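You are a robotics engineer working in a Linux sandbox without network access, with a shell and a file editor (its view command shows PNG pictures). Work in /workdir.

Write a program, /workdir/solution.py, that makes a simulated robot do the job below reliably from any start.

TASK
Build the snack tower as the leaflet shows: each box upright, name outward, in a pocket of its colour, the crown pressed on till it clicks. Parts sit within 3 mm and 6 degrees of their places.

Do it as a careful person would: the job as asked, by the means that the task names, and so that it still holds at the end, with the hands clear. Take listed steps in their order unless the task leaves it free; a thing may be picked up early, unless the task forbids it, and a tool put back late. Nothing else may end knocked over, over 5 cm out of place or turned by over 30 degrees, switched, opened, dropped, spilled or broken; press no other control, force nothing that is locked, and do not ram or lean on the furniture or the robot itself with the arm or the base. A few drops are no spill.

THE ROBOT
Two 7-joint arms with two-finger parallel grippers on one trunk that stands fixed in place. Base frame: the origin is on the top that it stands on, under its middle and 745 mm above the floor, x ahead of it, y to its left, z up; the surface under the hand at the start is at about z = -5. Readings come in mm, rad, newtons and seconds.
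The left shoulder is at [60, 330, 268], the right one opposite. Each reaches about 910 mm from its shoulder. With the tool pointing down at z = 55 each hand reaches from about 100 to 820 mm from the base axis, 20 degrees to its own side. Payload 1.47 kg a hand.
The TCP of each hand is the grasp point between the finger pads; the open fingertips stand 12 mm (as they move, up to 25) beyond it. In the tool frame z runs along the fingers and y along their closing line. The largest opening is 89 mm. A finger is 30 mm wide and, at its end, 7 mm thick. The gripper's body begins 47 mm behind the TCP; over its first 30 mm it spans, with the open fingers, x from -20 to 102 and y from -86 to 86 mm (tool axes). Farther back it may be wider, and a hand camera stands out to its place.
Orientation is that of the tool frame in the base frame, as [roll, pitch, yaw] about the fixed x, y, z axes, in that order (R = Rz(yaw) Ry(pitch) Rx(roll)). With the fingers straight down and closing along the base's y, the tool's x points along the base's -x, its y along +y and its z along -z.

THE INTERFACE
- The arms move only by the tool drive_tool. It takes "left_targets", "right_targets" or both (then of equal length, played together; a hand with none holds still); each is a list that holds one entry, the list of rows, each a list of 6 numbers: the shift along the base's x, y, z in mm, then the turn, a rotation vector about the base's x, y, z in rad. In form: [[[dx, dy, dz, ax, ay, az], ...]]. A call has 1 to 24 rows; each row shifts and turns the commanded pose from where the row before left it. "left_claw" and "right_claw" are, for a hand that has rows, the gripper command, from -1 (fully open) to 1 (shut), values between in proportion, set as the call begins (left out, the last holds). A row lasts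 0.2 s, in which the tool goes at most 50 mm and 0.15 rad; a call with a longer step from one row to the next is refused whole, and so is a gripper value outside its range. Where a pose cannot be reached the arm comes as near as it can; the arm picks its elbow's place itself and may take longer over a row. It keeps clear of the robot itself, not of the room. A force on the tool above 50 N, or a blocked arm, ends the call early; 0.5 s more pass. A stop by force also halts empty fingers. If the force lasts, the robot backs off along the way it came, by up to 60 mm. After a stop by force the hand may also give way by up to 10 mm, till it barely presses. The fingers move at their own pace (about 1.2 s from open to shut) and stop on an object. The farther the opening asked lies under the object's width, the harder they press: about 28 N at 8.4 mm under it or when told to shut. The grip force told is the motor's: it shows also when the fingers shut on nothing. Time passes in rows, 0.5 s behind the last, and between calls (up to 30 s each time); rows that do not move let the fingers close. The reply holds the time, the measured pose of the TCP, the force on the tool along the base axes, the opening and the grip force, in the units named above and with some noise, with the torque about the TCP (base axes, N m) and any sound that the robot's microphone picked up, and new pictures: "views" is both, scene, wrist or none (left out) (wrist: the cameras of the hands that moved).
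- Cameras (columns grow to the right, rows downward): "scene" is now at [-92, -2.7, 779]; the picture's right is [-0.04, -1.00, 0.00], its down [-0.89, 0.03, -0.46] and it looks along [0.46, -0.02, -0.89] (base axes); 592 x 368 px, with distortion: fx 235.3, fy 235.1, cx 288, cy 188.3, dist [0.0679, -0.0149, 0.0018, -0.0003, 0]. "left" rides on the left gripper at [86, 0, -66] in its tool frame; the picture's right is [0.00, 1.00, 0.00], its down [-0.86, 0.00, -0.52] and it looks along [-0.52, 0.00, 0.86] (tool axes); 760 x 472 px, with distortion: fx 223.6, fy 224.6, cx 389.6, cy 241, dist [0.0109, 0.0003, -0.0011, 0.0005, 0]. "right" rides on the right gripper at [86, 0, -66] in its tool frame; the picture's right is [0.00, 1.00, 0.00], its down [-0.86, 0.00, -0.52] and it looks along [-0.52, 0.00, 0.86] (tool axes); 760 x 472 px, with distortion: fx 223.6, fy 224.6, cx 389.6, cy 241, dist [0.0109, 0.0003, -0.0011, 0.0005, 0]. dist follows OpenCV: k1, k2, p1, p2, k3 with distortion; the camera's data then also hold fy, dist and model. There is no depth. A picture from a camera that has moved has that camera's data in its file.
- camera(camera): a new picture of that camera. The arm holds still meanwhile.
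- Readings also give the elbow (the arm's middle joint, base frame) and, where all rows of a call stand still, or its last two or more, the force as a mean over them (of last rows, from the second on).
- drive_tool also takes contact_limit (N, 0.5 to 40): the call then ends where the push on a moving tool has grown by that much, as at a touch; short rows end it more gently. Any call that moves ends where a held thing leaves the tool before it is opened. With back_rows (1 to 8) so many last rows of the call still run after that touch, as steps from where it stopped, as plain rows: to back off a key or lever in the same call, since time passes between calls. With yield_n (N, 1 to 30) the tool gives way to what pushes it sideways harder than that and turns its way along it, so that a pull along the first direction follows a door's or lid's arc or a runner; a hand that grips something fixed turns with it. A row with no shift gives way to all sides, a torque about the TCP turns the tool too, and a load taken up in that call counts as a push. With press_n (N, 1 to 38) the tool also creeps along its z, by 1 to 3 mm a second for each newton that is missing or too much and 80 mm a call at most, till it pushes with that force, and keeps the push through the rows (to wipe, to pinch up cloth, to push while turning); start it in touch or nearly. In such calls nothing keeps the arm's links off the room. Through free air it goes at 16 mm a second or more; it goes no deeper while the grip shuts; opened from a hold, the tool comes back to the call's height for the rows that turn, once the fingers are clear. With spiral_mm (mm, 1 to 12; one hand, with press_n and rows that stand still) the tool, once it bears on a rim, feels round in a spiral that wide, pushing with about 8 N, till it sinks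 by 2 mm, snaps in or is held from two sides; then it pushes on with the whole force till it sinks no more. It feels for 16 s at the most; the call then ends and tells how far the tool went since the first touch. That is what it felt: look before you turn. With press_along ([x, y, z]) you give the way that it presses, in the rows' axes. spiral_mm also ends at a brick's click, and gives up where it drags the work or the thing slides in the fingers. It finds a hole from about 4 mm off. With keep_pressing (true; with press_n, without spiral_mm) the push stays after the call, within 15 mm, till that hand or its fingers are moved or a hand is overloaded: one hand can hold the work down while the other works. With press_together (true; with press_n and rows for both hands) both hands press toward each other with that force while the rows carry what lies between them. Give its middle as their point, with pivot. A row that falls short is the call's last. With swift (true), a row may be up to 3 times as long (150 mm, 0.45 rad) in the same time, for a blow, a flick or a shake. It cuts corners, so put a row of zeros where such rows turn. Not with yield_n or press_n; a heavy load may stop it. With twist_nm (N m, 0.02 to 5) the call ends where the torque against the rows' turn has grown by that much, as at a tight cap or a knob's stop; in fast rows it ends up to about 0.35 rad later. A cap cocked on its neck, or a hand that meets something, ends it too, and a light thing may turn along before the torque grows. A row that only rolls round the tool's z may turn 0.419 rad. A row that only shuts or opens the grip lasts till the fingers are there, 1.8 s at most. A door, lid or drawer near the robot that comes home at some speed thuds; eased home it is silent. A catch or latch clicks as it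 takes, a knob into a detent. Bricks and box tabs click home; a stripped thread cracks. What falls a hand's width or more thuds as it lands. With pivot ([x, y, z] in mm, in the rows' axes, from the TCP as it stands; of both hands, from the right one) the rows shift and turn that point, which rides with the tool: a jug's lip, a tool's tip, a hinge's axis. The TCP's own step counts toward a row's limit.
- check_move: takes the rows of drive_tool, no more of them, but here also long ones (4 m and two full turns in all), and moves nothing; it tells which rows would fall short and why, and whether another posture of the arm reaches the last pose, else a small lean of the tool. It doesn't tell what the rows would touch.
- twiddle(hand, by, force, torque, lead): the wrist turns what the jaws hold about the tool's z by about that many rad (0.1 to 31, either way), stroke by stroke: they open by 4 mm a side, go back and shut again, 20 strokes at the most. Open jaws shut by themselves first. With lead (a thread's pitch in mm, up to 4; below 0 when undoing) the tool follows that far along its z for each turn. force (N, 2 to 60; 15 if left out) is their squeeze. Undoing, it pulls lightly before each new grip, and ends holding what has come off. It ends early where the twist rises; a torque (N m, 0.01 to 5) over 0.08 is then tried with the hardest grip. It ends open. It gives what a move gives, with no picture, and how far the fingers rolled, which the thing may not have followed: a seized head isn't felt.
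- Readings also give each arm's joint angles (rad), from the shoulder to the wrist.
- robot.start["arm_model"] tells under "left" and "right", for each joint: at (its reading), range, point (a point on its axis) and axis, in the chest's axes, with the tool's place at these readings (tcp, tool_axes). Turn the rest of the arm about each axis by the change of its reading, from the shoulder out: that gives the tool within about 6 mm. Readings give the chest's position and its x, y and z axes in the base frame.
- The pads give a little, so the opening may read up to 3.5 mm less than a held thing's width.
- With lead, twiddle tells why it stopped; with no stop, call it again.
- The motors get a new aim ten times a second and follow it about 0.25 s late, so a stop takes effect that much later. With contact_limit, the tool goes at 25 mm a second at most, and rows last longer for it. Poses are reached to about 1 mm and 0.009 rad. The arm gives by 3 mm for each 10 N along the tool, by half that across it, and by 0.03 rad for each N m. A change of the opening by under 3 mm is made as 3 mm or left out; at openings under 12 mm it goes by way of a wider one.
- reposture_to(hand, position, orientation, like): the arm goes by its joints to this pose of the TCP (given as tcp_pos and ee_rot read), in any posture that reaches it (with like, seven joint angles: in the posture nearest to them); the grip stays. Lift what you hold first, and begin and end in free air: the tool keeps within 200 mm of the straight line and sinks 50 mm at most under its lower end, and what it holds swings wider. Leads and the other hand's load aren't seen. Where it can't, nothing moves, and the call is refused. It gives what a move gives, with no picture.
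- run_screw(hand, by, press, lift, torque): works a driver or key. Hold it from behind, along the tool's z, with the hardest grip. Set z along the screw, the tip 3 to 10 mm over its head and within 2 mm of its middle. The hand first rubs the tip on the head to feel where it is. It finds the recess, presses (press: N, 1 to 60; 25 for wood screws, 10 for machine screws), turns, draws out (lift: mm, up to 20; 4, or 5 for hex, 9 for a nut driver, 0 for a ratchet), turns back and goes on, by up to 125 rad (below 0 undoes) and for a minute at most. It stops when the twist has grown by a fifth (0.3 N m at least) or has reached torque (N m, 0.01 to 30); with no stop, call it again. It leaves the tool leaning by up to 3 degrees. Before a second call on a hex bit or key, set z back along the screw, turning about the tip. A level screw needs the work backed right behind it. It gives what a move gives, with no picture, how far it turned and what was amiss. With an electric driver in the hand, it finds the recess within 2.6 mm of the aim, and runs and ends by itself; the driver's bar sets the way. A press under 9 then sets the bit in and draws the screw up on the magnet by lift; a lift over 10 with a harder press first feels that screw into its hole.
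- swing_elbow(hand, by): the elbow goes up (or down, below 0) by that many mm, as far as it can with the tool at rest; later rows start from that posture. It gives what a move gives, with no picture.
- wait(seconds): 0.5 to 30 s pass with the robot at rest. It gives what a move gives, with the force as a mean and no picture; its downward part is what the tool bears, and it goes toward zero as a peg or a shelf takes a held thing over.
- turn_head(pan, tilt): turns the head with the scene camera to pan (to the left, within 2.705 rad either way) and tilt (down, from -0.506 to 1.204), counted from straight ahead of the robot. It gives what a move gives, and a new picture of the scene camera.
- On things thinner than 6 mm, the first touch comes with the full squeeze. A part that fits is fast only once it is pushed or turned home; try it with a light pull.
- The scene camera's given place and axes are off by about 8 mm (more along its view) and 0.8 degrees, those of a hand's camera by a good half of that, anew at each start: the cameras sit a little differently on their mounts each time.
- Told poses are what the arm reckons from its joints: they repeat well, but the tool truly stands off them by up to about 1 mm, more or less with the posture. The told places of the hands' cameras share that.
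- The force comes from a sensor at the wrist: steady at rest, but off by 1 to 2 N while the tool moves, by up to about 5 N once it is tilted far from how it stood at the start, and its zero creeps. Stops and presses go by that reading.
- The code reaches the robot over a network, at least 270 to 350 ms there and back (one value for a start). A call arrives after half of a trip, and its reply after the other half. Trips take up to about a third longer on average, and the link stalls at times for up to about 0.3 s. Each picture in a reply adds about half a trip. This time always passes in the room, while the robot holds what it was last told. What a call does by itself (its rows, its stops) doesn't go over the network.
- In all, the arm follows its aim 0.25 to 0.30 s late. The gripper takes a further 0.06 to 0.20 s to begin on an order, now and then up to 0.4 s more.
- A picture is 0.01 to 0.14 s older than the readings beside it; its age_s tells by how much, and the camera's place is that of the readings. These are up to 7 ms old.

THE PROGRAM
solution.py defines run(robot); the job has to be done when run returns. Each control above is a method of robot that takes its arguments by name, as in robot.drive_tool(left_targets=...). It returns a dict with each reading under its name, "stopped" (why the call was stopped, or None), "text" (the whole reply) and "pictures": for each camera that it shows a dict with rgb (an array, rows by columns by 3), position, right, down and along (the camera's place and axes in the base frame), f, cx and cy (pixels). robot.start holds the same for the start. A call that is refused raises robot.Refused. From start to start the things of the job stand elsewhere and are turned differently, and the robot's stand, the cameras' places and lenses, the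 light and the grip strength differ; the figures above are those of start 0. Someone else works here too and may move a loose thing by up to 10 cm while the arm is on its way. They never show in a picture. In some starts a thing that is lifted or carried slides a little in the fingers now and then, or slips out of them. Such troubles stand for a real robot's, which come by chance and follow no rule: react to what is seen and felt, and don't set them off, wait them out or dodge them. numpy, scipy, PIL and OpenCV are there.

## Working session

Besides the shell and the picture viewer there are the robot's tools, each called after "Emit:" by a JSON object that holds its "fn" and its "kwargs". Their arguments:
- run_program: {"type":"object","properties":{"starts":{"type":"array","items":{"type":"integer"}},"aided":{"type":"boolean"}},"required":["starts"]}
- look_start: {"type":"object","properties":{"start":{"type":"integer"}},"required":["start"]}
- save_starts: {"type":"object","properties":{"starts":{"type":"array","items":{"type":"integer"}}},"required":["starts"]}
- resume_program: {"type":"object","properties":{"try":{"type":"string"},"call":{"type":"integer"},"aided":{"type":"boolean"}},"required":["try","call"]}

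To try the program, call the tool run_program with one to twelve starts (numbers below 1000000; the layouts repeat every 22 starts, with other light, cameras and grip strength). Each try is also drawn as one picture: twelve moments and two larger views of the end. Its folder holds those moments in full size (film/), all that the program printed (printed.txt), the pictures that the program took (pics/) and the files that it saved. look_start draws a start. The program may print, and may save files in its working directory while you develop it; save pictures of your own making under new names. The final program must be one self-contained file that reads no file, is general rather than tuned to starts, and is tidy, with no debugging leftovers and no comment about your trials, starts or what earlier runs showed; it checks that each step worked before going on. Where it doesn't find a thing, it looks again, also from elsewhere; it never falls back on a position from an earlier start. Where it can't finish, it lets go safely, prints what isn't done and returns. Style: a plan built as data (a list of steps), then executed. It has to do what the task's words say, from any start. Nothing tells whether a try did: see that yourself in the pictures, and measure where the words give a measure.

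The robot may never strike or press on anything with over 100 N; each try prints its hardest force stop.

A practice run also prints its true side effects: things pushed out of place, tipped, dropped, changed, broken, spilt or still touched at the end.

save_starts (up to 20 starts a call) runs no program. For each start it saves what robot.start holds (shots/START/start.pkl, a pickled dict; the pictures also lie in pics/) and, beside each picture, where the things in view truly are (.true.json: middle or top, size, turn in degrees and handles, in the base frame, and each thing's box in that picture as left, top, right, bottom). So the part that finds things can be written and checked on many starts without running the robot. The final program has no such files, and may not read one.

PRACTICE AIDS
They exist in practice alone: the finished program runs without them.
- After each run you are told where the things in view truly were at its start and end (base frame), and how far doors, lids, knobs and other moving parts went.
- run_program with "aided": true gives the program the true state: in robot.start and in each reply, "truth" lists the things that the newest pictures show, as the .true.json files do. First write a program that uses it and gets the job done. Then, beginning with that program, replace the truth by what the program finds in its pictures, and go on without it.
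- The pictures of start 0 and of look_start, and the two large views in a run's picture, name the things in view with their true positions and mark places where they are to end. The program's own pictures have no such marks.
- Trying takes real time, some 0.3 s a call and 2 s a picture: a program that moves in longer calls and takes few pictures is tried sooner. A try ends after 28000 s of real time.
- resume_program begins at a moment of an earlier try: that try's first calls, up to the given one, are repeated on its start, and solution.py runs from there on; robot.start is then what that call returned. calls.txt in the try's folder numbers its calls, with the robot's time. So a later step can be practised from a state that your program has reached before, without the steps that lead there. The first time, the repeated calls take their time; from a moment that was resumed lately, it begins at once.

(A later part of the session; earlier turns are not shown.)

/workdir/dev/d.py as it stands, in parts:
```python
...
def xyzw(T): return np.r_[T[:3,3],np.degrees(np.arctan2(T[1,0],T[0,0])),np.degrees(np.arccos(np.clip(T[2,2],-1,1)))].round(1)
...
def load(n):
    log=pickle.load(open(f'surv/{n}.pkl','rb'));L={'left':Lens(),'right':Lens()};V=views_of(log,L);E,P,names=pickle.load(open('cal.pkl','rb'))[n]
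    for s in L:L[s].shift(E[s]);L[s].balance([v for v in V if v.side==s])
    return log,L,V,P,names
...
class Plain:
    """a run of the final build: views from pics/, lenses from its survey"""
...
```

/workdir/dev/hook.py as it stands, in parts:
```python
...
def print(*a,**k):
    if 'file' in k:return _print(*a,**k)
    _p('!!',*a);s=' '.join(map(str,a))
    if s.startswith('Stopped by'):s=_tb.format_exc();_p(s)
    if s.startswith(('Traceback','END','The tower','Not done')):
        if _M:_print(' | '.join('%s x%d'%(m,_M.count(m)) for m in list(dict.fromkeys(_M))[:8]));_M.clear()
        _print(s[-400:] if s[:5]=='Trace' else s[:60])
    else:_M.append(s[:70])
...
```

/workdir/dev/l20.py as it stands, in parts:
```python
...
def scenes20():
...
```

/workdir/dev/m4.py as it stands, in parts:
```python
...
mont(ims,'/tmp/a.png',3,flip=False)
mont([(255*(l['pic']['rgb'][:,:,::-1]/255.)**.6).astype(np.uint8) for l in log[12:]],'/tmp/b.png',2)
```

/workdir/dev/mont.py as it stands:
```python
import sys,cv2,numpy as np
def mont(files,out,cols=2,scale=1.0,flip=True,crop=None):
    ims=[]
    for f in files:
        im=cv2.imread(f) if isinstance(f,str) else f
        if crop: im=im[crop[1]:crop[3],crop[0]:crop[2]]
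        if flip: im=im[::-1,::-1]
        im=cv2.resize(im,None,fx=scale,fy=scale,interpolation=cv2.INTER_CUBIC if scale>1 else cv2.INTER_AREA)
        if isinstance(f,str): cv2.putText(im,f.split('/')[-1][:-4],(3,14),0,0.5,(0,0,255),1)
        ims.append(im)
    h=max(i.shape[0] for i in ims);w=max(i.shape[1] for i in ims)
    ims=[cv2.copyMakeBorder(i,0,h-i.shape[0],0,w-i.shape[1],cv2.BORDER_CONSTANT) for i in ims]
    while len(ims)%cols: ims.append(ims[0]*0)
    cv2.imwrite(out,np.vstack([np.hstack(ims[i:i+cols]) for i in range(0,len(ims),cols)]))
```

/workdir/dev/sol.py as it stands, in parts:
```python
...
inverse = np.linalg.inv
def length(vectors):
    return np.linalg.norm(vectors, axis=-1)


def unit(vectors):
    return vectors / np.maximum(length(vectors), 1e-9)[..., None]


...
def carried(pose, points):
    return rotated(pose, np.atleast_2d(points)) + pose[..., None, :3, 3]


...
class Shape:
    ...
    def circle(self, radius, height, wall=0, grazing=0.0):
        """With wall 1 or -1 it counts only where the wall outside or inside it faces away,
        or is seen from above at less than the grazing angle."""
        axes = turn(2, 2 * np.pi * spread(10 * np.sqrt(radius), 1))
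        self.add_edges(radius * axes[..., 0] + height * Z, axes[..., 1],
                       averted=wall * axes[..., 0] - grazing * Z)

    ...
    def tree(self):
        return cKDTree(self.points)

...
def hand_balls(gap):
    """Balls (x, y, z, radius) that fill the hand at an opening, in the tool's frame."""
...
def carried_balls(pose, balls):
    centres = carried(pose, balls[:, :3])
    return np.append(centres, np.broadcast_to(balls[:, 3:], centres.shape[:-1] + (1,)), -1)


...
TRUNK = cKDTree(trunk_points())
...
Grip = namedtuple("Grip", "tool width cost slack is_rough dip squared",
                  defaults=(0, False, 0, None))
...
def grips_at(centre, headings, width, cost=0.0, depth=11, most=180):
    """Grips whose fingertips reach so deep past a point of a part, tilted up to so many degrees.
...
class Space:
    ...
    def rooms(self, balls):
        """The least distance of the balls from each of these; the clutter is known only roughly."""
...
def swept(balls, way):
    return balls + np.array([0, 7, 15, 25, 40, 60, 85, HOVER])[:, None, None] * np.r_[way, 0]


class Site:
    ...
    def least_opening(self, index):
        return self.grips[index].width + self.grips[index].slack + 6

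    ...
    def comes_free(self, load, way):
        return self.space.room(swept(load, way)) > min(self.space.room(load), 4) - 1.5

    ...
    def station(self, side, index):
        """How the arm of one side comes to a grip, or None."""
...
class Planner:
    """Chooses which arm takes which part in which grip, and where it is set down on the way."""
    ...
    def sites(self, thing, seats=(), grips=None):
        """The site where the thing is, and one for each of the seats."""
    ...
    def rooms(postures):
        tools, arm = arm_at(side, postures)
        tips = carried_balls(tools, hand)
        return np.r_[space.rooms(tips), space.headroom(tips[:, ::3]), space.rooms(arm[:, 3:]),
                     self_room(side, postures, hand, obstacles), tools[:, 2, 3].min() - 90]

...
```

View /workdir/runs/049_start240/film.png

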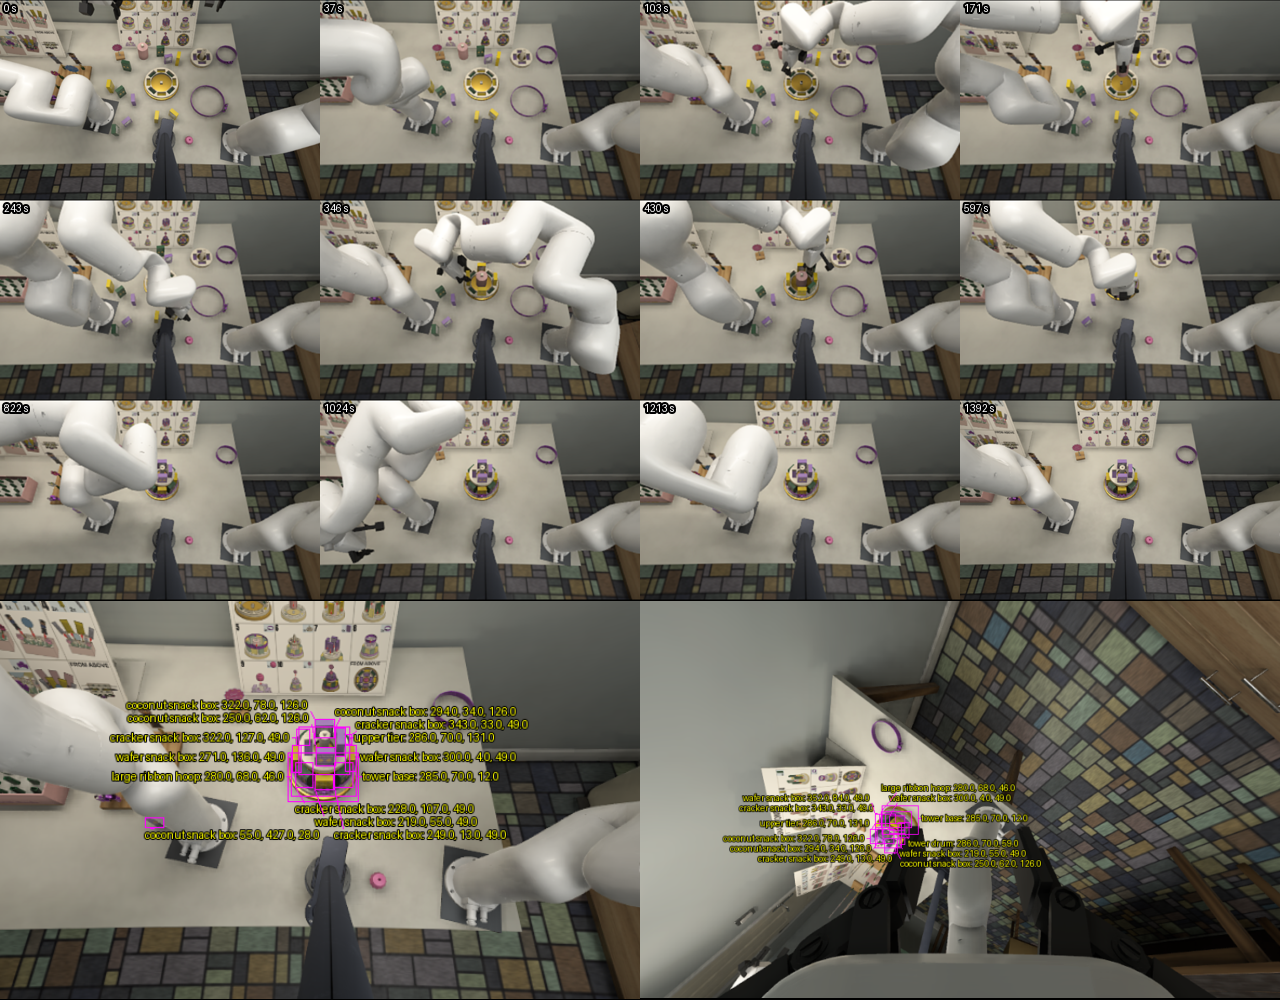

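```bash
cd /workdir; cat dev/d.py; sed -n 1,140p src/50_scene.py
```

```text
import pickle,time,sys
from sol import *
from mont import mont
np.set_printoptions(suppress=True,precision=2,linewidth=170)
def toolof(r,s): return frame(r[s+'_tcp_pos'],Rotation.from_euler('xyz',r[s+'_ee_rot']).as_matrix())
def views_of(log,lenses):
    V=[]
    for l in log:
        s=l.get('side','left')
        if s+'_tcp_pos' in l.get('reply',{}): t,g=toolof(l['reply'],s),l['reply'][s+'_finger_gap']
        elif 'pos' in l: t,g=frame(l['pos'],Rotation.from_euler('xyz',l['rot']).as_matrix()),l.get('gap',89)
        else: t,g=frame(l['pic']['position'],np.array([l['pic'][k] for k in ('right','down','along')]).T)@inverse(frame((86.7,.2,-65.8),np.array([[0,1,0],[-.857,0,-.515],[-.515,0,.857]]).T)),89
        balls=TRUNK_BALLS
        if s+'_tcp_pos' in l.get('reply',{}):
            for a in SIDES:
                T,b=arm_at(a,np.array(l['reply'][a+'_joint angles']));balls=np.r_[balls,b[:8]] if a==s else np.r_[balls,b,carried_balls(T,hand_balls(89)[-14:])]
        v=View(l['pic'],lenses[s],t,g,balls);v.side=s;V.append(v)
    return V
def truepose(t):
    T=frame([*t['centre'][:2],t['foot_top_z'][0]],turn(2,t['yaw']*DEG))
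    return T@frame((0,6.2,0)) if 'hoop' in t['name'] else T
def overlay(v,shape,pose,bodies=[],S=400,r=None,text=''):
    e=EdgeSearch(v,shape,pose,2,bodies)
    uv=v.project(carried(pose,shape.edges[:,:3]))[0].clip(0,v.size);ctr=(uv.max(0)+uv.min(0))/2;r=r or (uv.max(0)-uv.min(0)).max()/2+10;k=S/(2*r)
    M=np.array([[-k,0,S/2+k*ctr[0]],[0,-k,S/2+k*ctr[1]]])
    im=cv2.warpAffine(v.rgb[:,:,::-1].copy(),M,(S,S),flags=cv2.INTER_CUBIC)
    if e.count:
        pl,w=e.nearest(np.zeros(e.count),.8)
        for q,ww in zip(e.pixels@M[:,:2].T+M[:,2],w): cv2.circle(im,(int(round(q[0])),int(round(q[1]))),1,(255,255,0) if ww>.4 else (0,0,255),-1)
    cv2.putText(im,text,(3,14),0,.5,(0,0,255),1)
    return im
def xyzw(T): return np.r_[T[:3,3],np.degrees(np.arctan2(T[1,0],T[0,0])),np.degrees(np.arccos(np.clip(T[2,2],-1,1)))].round(1)
def lens0():
    L={'left':Lens(),'right':Lens()};c=pickle.load(open('c0.pkl','rb'))[2];L['left'].shift(np.r_[c[:3],c[3:]/100]);return L
def ortho(v,o,ex,ey,w,h,k,step=10):
    U,W=np.meshgrid((np.arange(int(w*k))-w*k/2)/k,(h*k-np.arange(int(h*k)))/k)
    P=np.array(o)+U[...,None]*np.array(ex)+W[...,None]*np.array(ey)
    im=cv2.remap(v.rgb[:,:,::-1].copy(),v.project(P)[0].astype(np.float32),None,cv2.INTER_CUBIC);ov=im.copy()
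    if step:
        for z in range(0,int(h),step): cv2.line(ov,(0,int((h-z)*k)),(im.shape[1],int((h-z)*k)),(255,255,0),1)
        for x in range(-int(w/2)//step*step,int(w/2)+1,step): cv2.line(ov,(int((x+w/2)*k),0),(int((x+w/2)*k),im.shape[0]),(255,255,0) if x else (0,0,255),1)
    return cv2.addWeighted(im,.65,ov,.35,0)
PAL=np.array([(0,0,0),(200,200,200),(255,128,0),(0,255,255),(0,160,0),(255,150,180),(160,0,120),(150,150,255),(120,0,255),(0,100,180),(255,255,255)],np.uint8)
def load(n):
    log=pickle.load(open(f'surv/{n}.pkl','rb'));L={'left':Lens(),'right':Lens()};V=views_of(log,L);E,P,names=pickle.load(open('cal.pkl','rb'))[n]
    for s in L:L[s].shift(E[s]);L[s].balance([v for v in V if v.side==s])
    return log,L,V,P,names
NM={'tower base':'base','tower drum':'drum','upper tier':'tier','wafer snack box':'yellow box','cracker snack box':'green box','coconut snack box':'purple box','large ribbon hoop':'large hoop','small ribbon hoop':'small hoop'}
def mapof(sc,k=.42,text=''):
    im=np.full((int(1100*k),int(1800*k),3),255,np.uint8);px=lambda P:np.c_[(1000-P[:,1])*k,(900-P[:,0])*k].astype(int)
    C=sc.clutter.data;C=C[np.argsort(C[:,2])];col=cv2.applyColorMap((C[:,2]/450*255).clip(0,255).astype(np.uint8)[:,None],cv2.COLORMAP_JET)[:,0]
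    for p,c in zip(px(C),col):cv2.circle(im,tuple(map(int,p)),1,tuple(map(int,c)),-1)
    for p in px(TRUNK.data[::5]):cv2.circle(im,tuple(map(int,p)),0,(0,0,0),-1)
    for t in sc.known():
        for p,c in zip(px(carried(t.pose,t.shape.patches[:,:3])),t.shape.patches[:,6].astype(int)):
            if c<10:cv2.circle(im,tuple(map(int,p)),0,tuple(int(x*.85) for x in PAL[c]),-1)
    cv2.putText(im,text,(5,25),0,.8,(0,0,0),2);im[-1]=0;im[:,-1]=0
    return im

def scene_of(n):
    sc=Scene();sc.table,P,C=pickle.load(open(f'surv/things{n}.pkl','rb'));sc.clutter=cKDTree(C)
    for t,p in zip(sc.things,P):sc.move(t,p)
    [sc.fence_in(t,75) for t in sc.known()];sc.map_table();return sc
import glob
class Run:
    def __init__(s,name):
        s.dir=glob.glob(f'/workdir/runs/{name}')[0];s.log=pickle.load(open(s.dir+'/log.pkl','rb'));s.V=s.log['views']
        s.files=sorted([f for f in glob.glob(s.dir+'/pics/*.png') if not f.split('/')[-1].startswith('000')],key=lambda f:int(f.split('/')[-1].split('_')[0]))
        s.L={a:Lens() for a in SIDES}
        for a in SIDES:e=s.log['end']['arms'][a];s.L[a].shift(e['error']);s.L[a].white=e['white']
    def view(s,n):
        l=s.V[n];v=View(dict(l['pic'],rgb=cv2.imread(s.files[n])[:,:,::-1]),s.L[l['side']],l['tool'],l['gap'],l['balls']);v.n=n;v.side=l['side'];return v
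    def scene(s,n):
        st=s.log['end'] if n is None else s.V[n]['state'];sc=Scene();sc.table=st['table'];sc.clutter=cKDTree(s.log['clutter']);sc.table_spots=s.log['spots']
        for t,d in zip(sc.things,st['things']):
            for k,x in d.items():
                if k=='parent':t.parent=None if x is None else sc.things[x]
                elif k=='seat':t.seat=x and Seat(PLAN[x[0]],x[1])
                elif k not in('kind','shape'):setattr(t,k,x)
        for t,d in zip(sc.things,s.log['states'][sorted(s.log['states'])[1]]['things']):
            if d['pose'] is not None:u=copy(t);u.pose=d['pose'];sc.fence_in(u,75)
        return sc
    def show(s,n,k=0,S=380,**kw):
        sc=s.scene(n);i,a,b=s.V[n]['tracked'][k];t=sc.things[i]
        return overlay(s.view(n),t.shape,b,sc.bodies([t]),S,text=f'{n} {t.name}',**kw)
def scene_at(R,call):
    R.V.append(dict(state=R.log['states'][call]));sc=R.scene(len(R.V)-1);R.V.pop();return sc
import json,os
class Plain:
    """a run of the final build: views from pics/, lenses from its survey"""
    def __init__(s,name):
        s.dir=glob.glob(f'/workdir/runs/{name}')[0];s.L={a:Lens() for a in SIDES}
        s.F={int(os.path.basename(f).split('_')[0]):f for f in glob.glob(s.dir+'/pics/*.png') if not os.path.basename(f).startswith('000')};s.N=sorted(s.F)
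        c=s.dir+'/cal.pkl'
        if not os.path.exists(c):
            V=[s.view(n) for n in s.N[:22]];sc=Scene();k=max(i for i in range(16) if V[i].tool[2,3]>300)+1
            sc.read_survey(V[:k]);sc.refine(V[:k+6])
            pickle.dump(({a:(s.L[a].error,s.L[a].white) for a in SIDES},sc.table,[t.pose for t in sc.things],sc.clutter.data),open(c,'wb'));s.L={a:Lens() for a in SIDES}
        E,s.table,s.P,s.C=pickle.load(open(c,'rb'))
        for a in SIDES:s.L[a].shift(E[a][0]);s.L[a].white=E[a][1]
    def view(s,n,gap=89):
        f=s.F[n];pic=dict(json.load(open(f[:-4]+'.json')),rgb=cv2.imread(f)[:,:,::-1])
        v=views_of([dict(side=f[:-4].split('_')[-1],pic=pic)],s.L)[0];v.gap,v.hand=gap,hand_shape(round(gap));return v
    def scene(s):
        sc=Scene();sc.table=s.table;sc.clutter=cKDTree(s.C)
        for t,p in zip(sc.things,s.P):
            if p is not None:sc.move(t,p)
        return sc


# ---------------------------------------------------------------- what stands where

ACROSS = np.arange(-1300, 1301, 20)


class Thing:
    """A part: where it is (None: not known), and the part and seat that it has been fitted to."""

    def __init__(self, kind):
        self.kind, self.name, self.shape = kind, kind.name, kind.shape
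        self.pose = self.last_place = self.parent = self.seat = None
        self.faced = False

    @property
    def play(self):
        """How its pose may be off: a thing that does not stand may also have rolled or tipped."""
        middle = rotated(self.pose, self.shape.points.mean(0))
        return self.kind.play if self.pose[2, 2] > 0.99 else free_about(middle, 1.5, 4)


class Finding(namedtuple("Finding", "pose quality support weight count")):
    """A fitted pose: how well the colours of so many pixels and so many edge points bear it out."""

    @property
    def merit(self):
        return 0.6 * min(self.quality, 1.3) + self.support

    @property
    def is_credible(self):
        return self.support > 1 or self.support > 0.45 and (self.merit > 0.8 or self.weight < 160)


class Scene:
    """What the program knows of the table.

    fence: how far ahead the arms may swing at each y of ACROSS.  A bare wall shows in no stereo
    pair and may stand at a slant, so they go farther out only where a part lies.
    """

    def __init__(self):
        self.table, self.tower_in_doubt = 0.0, False
        self.things = [Thing(kind) for kind in KINDS.values() for _ in range(kind.count)]
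        self.clutter = cKDTree(lattice(np.arange(150, 900, 30), np.arange(-900, 900, 30), [200]))
        self.table_spots, self.fence = np.zeros((0, 3)), 680 - abs(ACROSS) / 4

    def named(self, name):
        return [thing for thing in self.things if thing.name == name]

    def the(self, name):
        return self.named(name)[0]

    def known(self, but=()):
        return [thing for thing in self.things if thing.pose is not None and thing not in but]

    def bodies(self, but=()):
        return [(thing.shape, thing.pose, 1.0) for thing in self.known(but)]

    def points(self, but=()):
        return np.concatenate([np.zeros((0, 3))] + [carried(thing.pose, thing.shape.points)
                                                    for thing in self.known(but)])

    def floor_plan(self, but):
        """All that stands on the table, seen from above, as a search tree."""
        return cKDTree(np.r_[self.points(but), self.clutter.data, TRUNK.data][:, :2])

    def move(self, thing, pose):
        """Notes a new pose; what has been fitted to the thing goes along."""
        for other in self.known():
            if other.parent is thing:
                self.move(other, pose @ inverse(thing.pose) @ other.pose)
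        thing.pose, thing.last_place = pose, pose[:3, 3]

    def forget(self, thing):
        """Notes that a thing is not where it was; the tower is later sought as a whole."""
        if thing.name == "base" or any(other.parent is thing for other in self.things):
            self.tower_in_doubt = True
        else:
            thing.pose = thing.parent = thing.seat = None

    def family(self, thing):
        """The thing and all that has been fitted to it."""
        return [thing] + [part for other in self.things if other.parent is thing
                          for part in self.family(other)]

    def unit_of(self, thing):
        """The thing and the parts that sit directly on it, which are sighted together."""
        return [thing] + [other for other in self.things if other.parent is thing]

    def is_on_tower(self, thing):
        points = carried(inverse(self.the("base").pose) @ thing.pose, thing.shape.points)
        return length(points[:, :2]).min() < 90

    def depth_in_table(self, thing, pose):
        return max(self.table - carried(pose, thing.shape.points)[:, 2].min(), 0)

    def outline(self, thing):
        parts = self.unit_of(thing)
        return Assembly(parts) if parts[1:] else thing.shape

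    def unexplained(self, views, but=()):
        """The views with their labels, less the pixels that the known things account for."""
        pictures = [(view, view.labels.copy()) for view in views]
        for view, labels in pictures:
            for thing in self.known(but):
                view.blank(labels, thing.shape, thing.pose)
        return pictures

    def shown_match(self, thing, pictures, pose):
        """How well the colours match on those patches of the thing that nothing hides."""
        shape, bodies = self.outline(thing), self.bodies(self.unit_of(thing))
        alone = shape is thing.shape
        if not (alone and thing.name in ("base", "tier")):
            bodies.append((shape, pose, -1.0))
        match = colour_match(pictures, thinned(shape.patches, 500 if alone else 3000), pose,
                             bodies=bodies)
        return match._replace(quality=match.quality / (thing.kind.usual_quality if alone else 0.8))

    def judge(self, thing, pictures, pose, freedom):
        """Fits the thing near a pose; a merit above 1 means that it is there."""
        views = [view for view, _ in pictures]
        fit = fit_edges(views, self.outline(thing), pose, freedom, self.bodies(self.unit_of(thing)))
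        match = self.shown_match(thing, pictures, fit.pose)
        support = (fit.support / thing.kind.usual_support if fit.count > 14
                   else 0.7 * (match.quality > 0.4))
        support *= self.depth_in_table(thing, fit.pose) < 5
        return Finding(fit.pose, match.quality, support, match.weight, fit.count)

    def track(self, thing, views, freedom=None, facing=False):
        """Fits the thing anew near its known pose; False if the views show that it is not there."""
        pictures = [(view, view.labels) for view in views]
        freedom = thing.play if freedom is None else freedom
        finding = self.judge(thing, pictures, thing.pose, freedom)
        if finding.count < 20 and (finding.weight < 60 or thing.seat and finding.quality > -0.2):
            return True
        if finding.merit < 1.1 and finding.support < 0.9:
            pose = fit_colours(self.unexplained(views, self.family(thing)), self.outline(thing),
                               thing.pose, 3 * freedom)
            other = self.judge(thing, pictures, pose, freedom)
```

```bash
cd /workdir; cat src/25_kinematics.py
```

```text
# ---------------------------------------------------------------- the robot's build

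SIDES = ("left", "right")
SHOULDERS = {"left": np.array([60.0, 330, 268]), "right": np.array([60.0, -330, 268])}
SIGNS = {"left": np.array([-1, 1, -1, 1, -1, 1, -1]), "right": np.ones(7)}
UPPER_ARM, FOREARM, WRIST = np.array([[52.5, 0, 293], [-77.5, 0, 342.5], [-76, 0, 246.8]])
JOINT_RANGE = np.array([[-2.9, -1.95, -2.9, 0.55, -2.9, -1.55, -2.9],
                        [2.9, 2.0, 2.9, 3.08, 2.9, 3.0, 2.9]])
DOWN = turn(1, np.pi)


def arm_at(side, joints):
    """The tool's pose and the balls (x, y, z, radius) that fill the arm, for joint angles."""
    q = np.moveaxis(joints * SIGNS[side], -1, 0)
    shoulder = frame(SHOULDERS[side], turn(2, q[0]) @ turn(1, q[1]))
    upper = shoulder @ spin(q[2])
    fore = upper @ frame(UPPER_ARM, turn(1, q[3]))
    wrist = fore @ frame(FOREARM, turn(2, q[4]) @ turn(1, q[5]))
    centres = np.concatenate([
        carried(shoulder, [(0, 65 * SIGNS[side][0], 0), (0, 35 * SIGNS[side][0], 75)]),
        carried(upper, [(0, 0, 150), (20, 0, 225), UPPER_ARM]),
        carried(fore, [(-65, 0, 60), (-77, 0, 130), (-77, 0, 200), (-77, 0, 270), FOREARM]),
        carried(wrist, [(-76, 0, 0), (-76, 0, 55)])], -2)
    radii = np.broadcast_to([75, 70, 65, 70, 75, 65, 55, 58, 58, 62, 48, 42], centres.shape[:-1])
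    return wrist @ frame(WRIST, turn(2, q[6] - np.pi)), np.append(centres, radii[..., None], -1)


def postures_for(side, tool, q7):
    """The joint angles that give a tool pose, for each angle of the last joint that allows it."""
    wrist = tool[:3, :3] @ turn(2, np.pi - q7)
    span = tool[:3, 3] - wrist @ WRIST - SHOULDERS[side]
    a, b = length(UPPER_ARM), length(FOREARM)
    bend = np.arctan2(UPPER_ARM[0], UPPER_ARM[2]) - np.arctan2(FOREARM[0], FOREARM[2])
    with np.errstate(invalid="ignore", divide="ignore"):
        q4 = np.arccos((length(span) ** 2 - a * a - b * b) / (2 * a * b)) + bend
        in_fore, in_wrist = turn(1, -q4) @ UPPER_ARM + FOREARM, np.einsum("nji,nj->ni", wrist, span)
        q5 = np.arcsin(-in_wrist[:, 1] / in_fore[:, 0])
        q6 = (np.arctan2(in_fore[:, 0] * np.cos(q5), in_fore[:, 2])
              - np.arctan2(in_wrist[:, 0], in_wrist[:, 2]) + np.pi) % (2 * np.pi) - np.pi
        upper = wrist @ turn(1, -q6) @ turn(2, -q5) @ turn(1, -q4)
        q = np.concatenate([np.c_[np.arctan2(sign * upper[:, 1, 2], sign * upper[:, 0, 2]),
                                  sign * np.arccos(upper[:, 2, 2]),
                                  np.arctan2(sign * upper[:, 2, 1], -sign * upper[:, 2, 0]),
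                                  q4, q5, q6, q7] for sign in (1, -1)])
        return q[((q > JOINT_RANGE[0]) & (q < JOINT_RANGE[1])).all(1)] * SIGNS[side]


def strain(postures):
    """How awkward postures are: elbow or wrist turned aside, joints near their ends."""
    slack = np.minimum(postures - JOINT_RANGE[0], JOINT_RANGE[1] - postures).min(-1)
    return postures[..., 2] ** 2 + 2 * postures[..., 4] ** 2 + 20 * (0.25 - slack).clip(0)


def joints_for(side, tool, near=None):
    """Joint angles for a tool pose: elbow up, or nearest to those given; None if out of reach."""
    best, spans = (np.zeros(7), (2.89, 0.03)) if near is None else (near, (0.7, 0.01))
    for span in spans:
        q = postures_for(side, tool, best[6] * SIGNS[side][6] + np.linspace(-span, span, 161))
        if not len(q):
            return None
        best = q[np.argmin(strain(q) if near is None else length(q - near))]
    return best


@lru_cache(maxsize=None)
def hand_balls(gap):
    """Balls (x, y, z, radius) that fill the hand at an opening, in the tool's frame."""
    tip, half = tip_reach(gap), gap / 2
    joint = np.array([0, half + 12, tip - 47])
    knuckle = np.array([0, np.interp(gap, (0, 45, 89), (44, 65, 79)),
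                        np.interp(gap, (0, 45, 89), (-43, -51, -68))])
    jaw = [(lattice((-11.5, -4, 4, 11.5), [half + 3.5], [tip - 3.5]), 3.7),
           (lattice((-9, 0, 9), [half + 6.5], tip - np.array([15, 24, 33, 42])), 6.7),
           (joint + np.linspace(0, 1, 5)[:, None] * (knuckle - joint), 9.5)]
    parts = jaw + [(centres * (1, -1, 1), radius) for centres, radius in jaw] + [
        (lattice((-12, 10), (-41, -20, 0, 20, 41), [-59]), 13),
        (lattice([0], (-24, 0, 24), (-82, -110)), 31), (lattice([0], (-14, 14), (-138, -165)), 40),
        (np.array([(-40, 0, -90), (-40, 0, -108)]), 21), (np.array([(88, 0, -80)]), 24),
        (np.array([(60, 0, -102)]), 12)]
    return np.vstack([np.c_[centres, np.full(len(centres), radius)] for centres, radius in parts])


def carried_balls(pose, balls):
    centres = carried(pose, balls[:, :3])
    return np.append(centres, np.broadcast_to(balls[:, 3:], centres.shape[:-1] + (1,)), -1)


def robot_balls(side, joints):
    """Balls that fill an arm and its open hand."""
    tool, balls = arm_at(side, joints)
    return np.r_[balls, carried_balls(tool, lattice((-20, 60), (-45, 45), (-90, -15), [50]))]


def gap_between(balls, others):
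    balls = balls.reshape(-1, 1, 4)
    return (length(balls[..., :3] - others[:, :3]) - balls[..., 3] - others[:, 3]).min()


def trunk_points():
    """Points on the parts of the robot that never move: the arms' columns and the head's stand."""
    column, stand = Shape(pitch=6), Shape(pitch=6)
    column.lathe([(64, 0), (66, 50), (66, 320)], ANY)
    stand.lathe([(52, 0), (52, 90)], ANY)
    stand.block((-113, -33, 84), (75, 33, 105), ANY)
    stand.block((-38, -14, 105), (22, 14, 800), ANY)
    points = stand.patches[:, :3] - 0.17 * np.maximum(stand.patches[:, 2:3] - 108, 0) * X
    return np.concatenate([points] + [column.patches[:, :3] + shoulder * (1, 1, 0)
                                      for shoulder in SHOULDERS.values()])


TRUNK = cKDTree(trunk_points())
TRUNK_BALLS = np.r_[lattice([60], (-330, 330), np.arange(0, 290, 40), [52]),
                    lattice([0], [0], (20, 60), [48]), lattice((-80, -30, 10, 50), [0], [95], [32]),
                    [(10 - 0.17 * z, 0, z, 26) for z in range(130, 500, 35)]]
```

```bash
cd /workdir/dev; cat > t90.py <<'E'
from l20 import *
S=scenes20()
pickle.dump({nm:(sc.table,[t.pose for t in sc.things],sc.clutter.data,sc.things.index(sc.box)) for nm,sc in S.items()},open('/tmp/s20.pkl','wb'))
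ims=[]
for nm,sc in S.items():
    k=1.0;im=np.full((420,420,3),255,np.uint8);px=lambda P:np.c_[(680-P[:,1])*k,(270-P[:,0])*k].astype(int)
    C=sc.clutter.data;C=C[np.argsort(C[:,2])];col=cv2.applyColorMap((C[:,2]/200*255).clip(0,255).astype(np.uint8)[:,None],cv2.COLORMAP_JET)[:,0]
    for p,c in zip(px(C),col):cv2.circle(im,tuple(map(int,p)),3,tuple(map(int,c)),-1)
    for p in px(TRUNK.data[::5]):cv2.circle(im,tuple(map(int,p)),0,(0,0,0),-1)
    for p in px(carried(sc.box.pose,sc.box.shape.points)):cv2.circle(im,tuple(map(int,p)),0,(200,0,200),-1)
    cv2.putText(im,nm,(5,410),0,.6,(0,0,0),1);im[-1]=0;im[:,-1]=0;ims.append(im)
while len(ims)%3:ims.append(ims[0]*0)
cv2.imwrite('/tmp/b.png',np.vstack([np.hstack(ims[i:i+3]) for i in range(0,len(ims),3)]))
R=Plain('049_start240');b=S['049_start240'].box.pose[:3,3]
c=[]
for n in R.N:
    f=R.F[n];pic=json.load(open(f[:-4]+'.json'));d=b-np.array(pic['position']);
    if length(d)<330 and unit(d)@np.array(pic['along'])>0.9:c.append((n,np.round(pic['position'])))
print(c[:12])
P=[cv2.imread(R.F[n])[60:420,160:620] for n,_ in c[:6]]
cv2.imwrite('/tmp/c.png',np.vstack([np.hstack(P[:3]),np.hstack(P[3:6])]))
E
OMP_NUM_THREADS=1 python t90.py
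```

```text
[(171, array([219., 205., 119.])), (425, array([ 81., 595., 268.])), (434, array([195., 524., 268.])), (441, array([226., 426., 268.])), (449, array([184., 539., 268.])), (453, array([225., 409., 268.])), (470, array([208., 503., 267.])), (502, array([139., 576., 268.])), (519, array([ 78., 596., 268.])), (525, array([198., 521., 268.])), (546, array([225., 409., 268.])), (553, array([225., 439., 268.]))]
```

View /tmp/b.png

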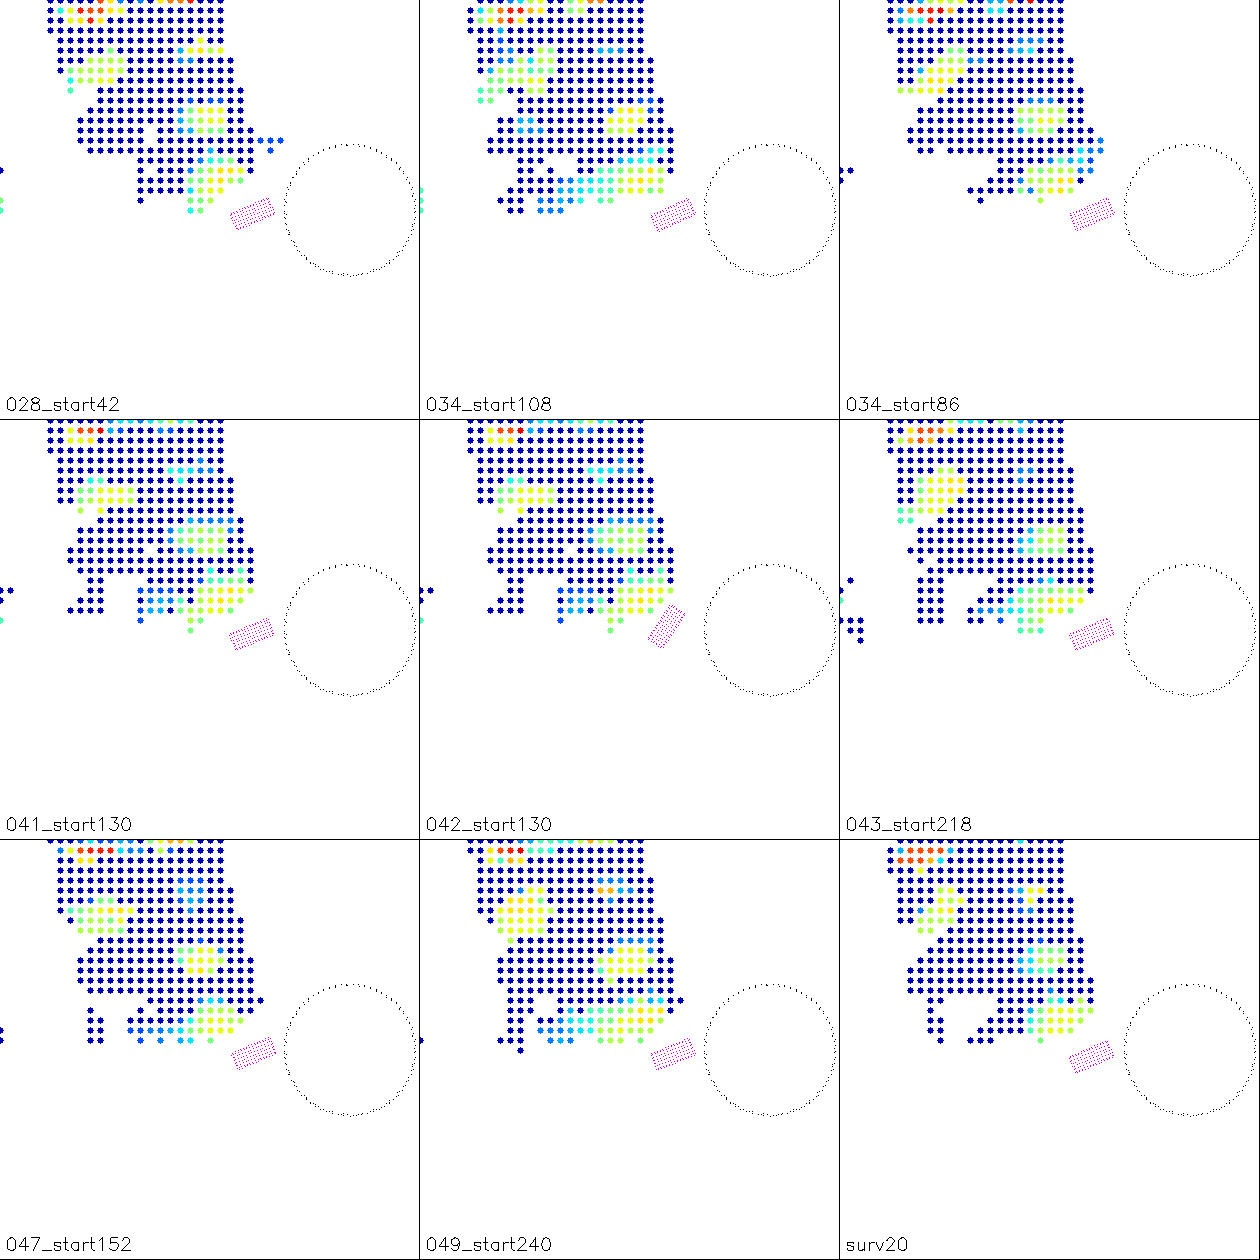

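View /tmp/c.png

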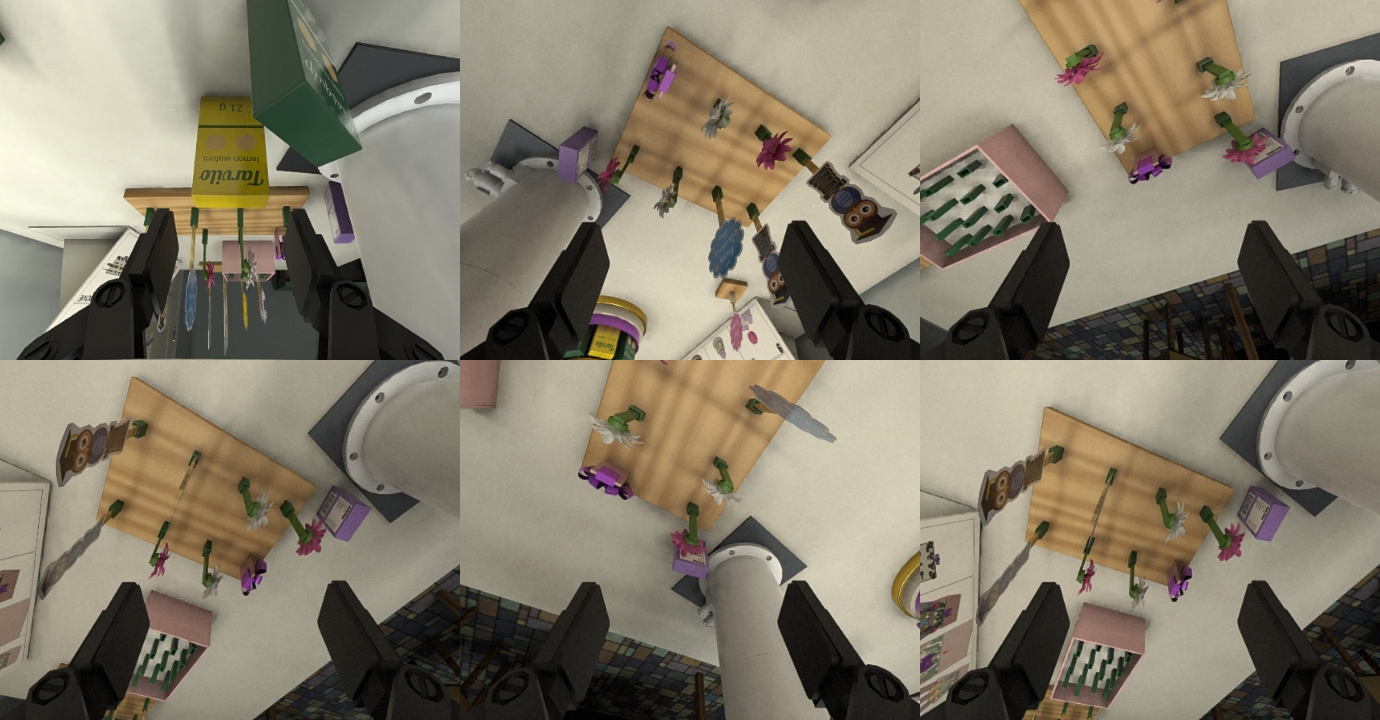

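```bash
cd /workdir/dev; cat > t91.py <<'E'
from l20 import *
S=scenes20()
for nm in ('049_start240','043_start218'):
    sc=S[nm];pl=Planner(sc);print(nm,xyzw(sc.box.pose))
    sgn=np.sign(sc.box.pose[1,0])
    rows=[]
    for end,level,skew,depth in product((15,19),(47,31,20),(-20,-33,-45,-55),(11,)):
        G=[Grip(g.tool,18,0,0.5*abs(skew),True) for g in grips_at((sgn*end,0,level),[skew],18,depth=depth)]
        so,_=pl.sites(sc.box,grips=G);o=[]
        for i in range(len(G)):
            T=so.tools[i]
            if T[2,2]>-0.17 or T[1,2]>0:continue
            hand=carried_balls(T,hand_balls(round(so.least_opening(i))))
            for w,way in enumerate((Z,-T[:3,2])):
                p=swept(hand,way);r=so.space.rooms(p);own=carried_balls(inverse(so.pose),p.reshape(-1,4));cl=(sc.box.shape.tree.query(own[:,:3])[0]-own[:,3]).min()
                o.append((-min(r),'lean %.0f camz %.0f way %d rooms %s clear %.1f free %s cost %.1f st %s'%(np.degrees(np.arccos(-T[2,2])),np.sign(T[2,0]),w,np.round(r[1:4],1),cl,so.comes_free(carried_balls(so.pose,sc.box.shape.beads),way),so.least_costs[i],bool(so.station('left',i)))))
        print(end,level,skew,[x[1] for x in sorted(o)[:2]])
E
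OMP_NUM_THREADS=1 python t91.py
```

```text
049_start240 [ 55.7 426.8  -2.8 -67.4   0. ]
15 47 -20 ['lean 60 camz 1 way 0 rooms [30.9 -4.3 92.4] clear 2.9 free True cost 7.4 st False', 'lean 60 camz 1 way 1 rooms [31.  -4.3 92.4] clear 2.9 free False cost 7.4 st False']
15 47 -33 ['lean 15 camz -1 way 0 rooms [ 13.   -6.6 105.1] clear 0.4 free True cost 0.5 st False', 'lean 15 camz -1 way 1 rooms [ 13.1  -6.6 105.1] clear 0.5 free True cost 0.5 st False']
15 47 -45 ['lean 15 camz -1 way 0 rooms [ 14.1  -7.3 106.9] clear -2.5 free True cost 0.5 st False', 'lean 15 camz -1 way 1 rooms [ 14.1  -7.3 106.9] clear -1.9 free False cost 0.5 st False']
15 47 -55 ['lean 0 camz -1 way 0 rooms [ -3.9   0.4 118.1] clear -4.2 free True cost 3.3 st False', 'lean 0 camz -1 way 1 rooms [ -3.9   0.4 118.1] clear -4.2 free True cost 3.3 st False']
15 31 -20 ['lean 15 camz -1 way 0 rooms [12.6 -6.5 55.6] clear 2.3 free True cost 0.5 st False', 'lean 15 camz -1 way 1 rooms [12.7 -6.5 55.6] clear 2.4 free True cost 0.5 st False']
15 31 -33 ['lean 15 camz -1 way 0 rooms [13.  -7.6 57.1] clear 0.4 free True cost 0.5 st False', 'lean 15 camz -1 way 1 rooms [13.1 -7.6 57.1] clear 0.4 free True cost 0.5 st False']
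15 31 -45 ['lean 15 camz -1 way 0 rooms [14.1 -8.6 58.9] clear -2.4 free True cost 0.5 st False', 'lean 0 camz -1 way 0 rooms [-8.8 -2.8 67.2] clear -1.4 free True cost 0.0 st False']
15 31 -55 ['lean 0 camz -1 way 0 rooms [-3.9 -1.2 70.1] clear -4.1 free True cost 0.0 st False', 'lean 0 camz -1 way 1 rooms [-3.9 -1.2 70.1] clear -4.1 free True cost 0.0 st False']
15 20 -20 ['lean 60 camz 1 way 1 rooms [31.9 -7.7 11.4] clear 3.0 free False cost 7.4 st False', 'lean 60 camz 1 way 0 rooms [30.9 -7.7 11.4] clear 2.9 free True cost 7.4 st False']
15 20 -33 ['lean 45 camz -1 way 1 rooms [26.1 -9.8  4.6] clear 0.6 free False cost 4.2 st False', 'lean 45 camz 1 way 1 rooms [25.7 -9.8 13.6] clear 0.6 free False cost 4.2 st False']
15 20 -45 ['lean 0 camz -1 way 0 rooms [-8.8 -4.3 34.2] clear -1.4 free True cost 0.0 st False', 'lean 0 camz -1 way 1 rooms [-8.8 -4.3 34.2] clear -1.4 free True cost 0.0 st False']
15 20 -55 ['lean 0 camz -1 way 0 rooms [-3.9 -2.9 37.1] clear -4.2 free True cost 0.0 st False', 'lean 0 camz -1 way 1 rooms [-3.9 -2.9 37.1] clear -4.2 free True cost 0.0 st False']
19 47 -20 ['lean 60 camz 1 way 0 rooms [34.3 -3.5 92.4] clear 2.7 free True cost 7.4 st False', 'lean 60 camz 1 way 1 rooms [34.4 -3.5 92.4] clear 2.8 free False cost 7.4 st False']
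19 47 -33 ['lean 15 camz -1 way 0 rooms [ 16.9  -5.8 105.1] clear 0.3 free True cost 0.5 st False', 'lean 15 camz -1 way 1 rooms [ 16.9  -5.8 105.1] clear 0.4 free True cost 0.5 st False']
19 47 -45 ['lean 0 camz -1 way 0 rooms [ -4.8  -1.7 115.2] clear -1.8 free True cost 0.0 st False', 'lean 0 camz -1 way 1 rooms [ -4.8  -1.7 115.2] clear -1.8 free True cost 0.0 st False']
19 47 -55 ['lean 0 camz -1 way 0 rooms [  0.1  -0.2 118.1] clear -4.2 free True cost 0.0 st False', 'lean 0 camz -1 way 1 rooms [  0.1  -0.2 118.1] clear -4.2 free True cost 0.0 st False']
19 31 -20 ['lean 60 camz 1 way 0 rooms [34.3 -5.9 44.4] clear 2.8 free True cost 7.4 st False', 'lean 60 camz 1 way 1 rooms [35.  -5.9 44.4] clear 2.8 free False cost 7.4 st False']
19 31 -33 ['lean 15 camz -1 way 0 rooms [16.9 -7.  57.1] clear 0.2 free True cost 0.5 st False', 'lean 15 camz -1 way 1 rooms [17.  -7.  57.1] clear 0.2 free True cost 0.5 st False']
19 31 -45 ['lean 0 camz -1 way 0 rooms [-4.8 -4.4 67.2] clear -1.9 free True cost 0.0 st False', 'lean 0 camz -1 way 1 rooms [-4.8 -4.4 67.2] clear -1.9 free True cost 0.0 st False']
19 31 -55 ['lean 0 camz -1 way 0 rooms [ 0.1 -1.7 70.1] clear -4.1 free True cost 0.0 st False', 'lean 0 camz -1 way 1 rooms [ 0.1 -1.7 70.1] clear -4.1 free True cost 0.0 st False']
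19 20 -20 ['lean 45 camz 1 way 0 rooms [29.6 -7.2 12.5] clear 2.4 free True cost 4.2 st False', 'lean 45 camz 1 way 1 rooms [29.6 -7.2 12.5] clear 2.5 free False cost 4.2 st False']
19 20 -33 ['lean 45 camz 1 way 0 rooms [28.5 -9.2 13.6] clear 0.3 free True cost 4.2 st False', 'lean 45 camz 1 way 1 rooms [29.5 -9.2 13.6] clear 0.5 free False cost 4.2 st False']
19 20 -45 ['lean 0 camz -1 way 0 rooms [-4.8 -5.1 34.2] clear -1.9 free True cost 0.0 st False', 'lean 0 camz -1 way 1 rooms [-4.8 -5.1 34.2] clear -1.9 free True cost 0.0 st False']
19 20 -55 ['lean 0 camz -1 way 0 rooms [ 0.1 -3.5 37.1] clear -4.2 free True cost 0.0 st False', 'lean 0 camz -1 way 1 rooms [ 0.1 -3.5 37.1] clear -4.2 free True cost 0.0 st False']
043_start218 [ 55.8 428.2  -3.8 -66.6   0. ]
15 47 -20 ['lean 45 camz -1 way 0 rooms [31.3 -3.4 85.6] clear 2.3 free True cost 4.2 st False', 'lean 45 camz -1 way 1 rooms [31.4 -3.4 85.6] clear 2.4 free False cost 4.2 st False']
15 47 -33 ['lean 60 camz 1 way 0 rooms [28.1 -4.9 93.1] clear 1.0 free True cost 7.4 st False', 'lean 60 camz 1 way 1 rooms [28.2 -4.9 93.1] clear 1.1 free False cost 7.4 st False']
15 47 -45 ['lean 15 camz -1 way 0 rooms [ 15.3  -5.4 106.9] clear -2.5 free True cost 0.5 st False', 'lean 15 camz -1 way 1 rooms [ 15.3  -5.4 106.9] clear -1.9 free True cost 0.5 st False']
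15 47 -55 ['lean 0 camz -1 way 0 rooms [ -3.1  -0.7 118.1] clear -4.2 free True cost 1.9 st False', 'lean 0 camz -1 way 1 rooms [ -3.1  -0.7 118.1] clear -4.2 free True cost 1.9 st False']
15 31 -20 ['lean 60 camz 1 way 0 rooms [32.5 -4.1 44.4] clear 2.9 free True cost 7.4 st False', 'lean 60 camz 1 way 1 rooms [33.1 -4.1 44.4] clear 2.9 free False cost 7.4 st False']
15 31 -33 ['lean 60 camz 1 way 0 rooms [28.1 -7.5 45.1] clear 1.1 free True cost 7.4 st False', 'lean 60 camz 1 way 1 rooms [28.5 -7.5 45.1] clear 1.1 free False cost 7.4 st False']
15 31 -45 ['lean 60 camz 1 way 0 rooms [23.3 -7.8 46. ] clear -1.2 free True cost 7.4 st False', 'lean 60 camz 1 way 1 rooms [23.8 -7.8 46. ] clear -0.9 free False cost 7.4 st False']
15 31 -55 ['lean 0 camz -1 way 0 rooms [-3.1 -3.3 70.1] clear -4.1 free True cost 0.0 st False', 'lean 0 camz -1 way 1 rooms [-3.1 -3.3 70.1] clear -4.1 free True cost 0.0 st False']
15 20 -20 ['lean 60 camz 1 way 0 rooms [32.5 -6.8 11.4] clear 2.9 free True cost 7.4 st False', 'lean 60 camz 1 way 1 rooms [33.6 -6.8 11.4] clear 3.0 free False cost 7.4 st False']
15 20 -33 ['lean 60 camz 1 way 0 rooms [28.1 -8.8 12.1] clear 1.0 free True cost 7.4 st False', 'lean 60 camz 1 way 1 rooms [29.1 -8.8 12.1] clear 1.2 free False cost 7.4 st False']
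15 20 -45 ['lean 0 camz -1 way 0 rooms [-8.  -4.8 34.2] clear -1.4 free True cost 0.0 st False', 'lean 0 camz -1 way 1 rooms [-8.  -4.8 34.2] clear -1.4 free True cost 0.0 st False']
15 20 -55 ['lean 0 camz -1 way 0 rooms [-3.1 -3.4 37.1] clear -4.2 free True cost 0.0 st False', 'lean 0 camz -1 way 1 rooms [-3.1 -3.4 37.1] clear -4.2 free True cost 0.0 st False']
19 47 -20 ['lean 45 camz -1 way 0 rooms [34.6 -2.9 85.6] clear 2.4 free True cost 4.2 st False', 'lean 45 camz -1 way 1 rooms [34.8 -2.9 85.6] clear 2.5 free False cost 4.2 st False']
19 47 -33 ['lean 30 camz -1 way 0 rooms [29.5 -4.5 98.7] clear 0.0 free True cost 1.9 st False', 'lean 30 camz -1 way 1 rooms [29.8 -4.5 98.7] clear 0.3 free False cost 1.9 st False']
19 47 -45 ['lean 0 camz -1 way 0 rooms [ -4.   -4.1 115.2] clear -1.8 free True cost 0.0 st False', 'lean 0 camz -1 way 1 rooms [ -4.   -4.1 115.2] clear -1.8 free True cost 0.0 st False']
19 47 -55 ['lean 0 camz -1 way 0 rooms [  0.9  -2.  118.1] clear -4.2 free True cost 0.0 st False', 'lean 0 camz -1 way 1 rooms [  0.9  -2.  118.1] clear -4.2 free True cost 0.0 st False']
19 31 -20 ['lean 60 camz 1 way 0 rooms [35.9 -3.2 44.4] clear 2.8 free True cost 7.4 st False', 'lean 60 camz 1 way 1 rooms [36.7 -3.2 44.4] clear 2.8 free False cost 7.4 st False']
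19 31 -33 ['lean 60 camz 1 way 0 rooms [31.4 -6.1 45.1] clear 1.2 free True cost 7.4 st False', 'lean 60 camz 1 way 1 rooms [32.2 -6.1 45.1] clear 1.2 free False cost 7.4 st False']
19 31 -45 ['lean 0 camz -1 way 0 rooms [-4.  -4.7 67.2] clear -1.9 free True cost 0.0 st False', 'lean 0 camz -1 way 1 rooms [-4.  -4.7 67.2] clear -1.9 free True cost 0.0 st False']
19 31 -55 ['lean 0 camz -1 way 0 rooms [ 0.9 -3.3 70.1] clear -4.1 free True cost 0.0 st False', 'lean 0 camz -1 way 1 rooms [ 0.9 -3.3 70.1] clear -4.1 free True cost 0.0 st False']
19 20 -20 ['lean 60 camz 1 way 0 rooms [35.9 -5.5 11.4] clear 2.7 free True cost 7.4 st False', 'lean 60 camz 1 way 1 rooms [37.2 -5.5 11.4] clear 2.9 free False cost 7.4 st False']
19 20 -33 ['lean 45 camz -1 way 0 rooms [30.1 -8.1  4.6] clear 0.3 free True cost 4.2 st False', 'lean 45 camz -1 way 1 rooms [31.3 -8.1  4.6] clear 0.5 free False cost 4.2 st False']
19 20 -45 ['lean 0 camz -1 way 0 rooms [-4.  -5.  34.2] clear -1.9 free True cost 0.0 st False', 'lean 0 camz -1 way 1 rooms [-4.  -5.  34.2] clear -1.9 free True cost 0.0 st False']
19 20 -55 ['lean 0 camz -1 way 0 rooms [ 0.9 -3.4 37.1] clear -4.2 free True cost 0.0 st False', 'lean 0 camz -1 way 1 rooms [ 0.9 -3.4 37.1] clear -4.2 free True cost 0.0 st False']
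```

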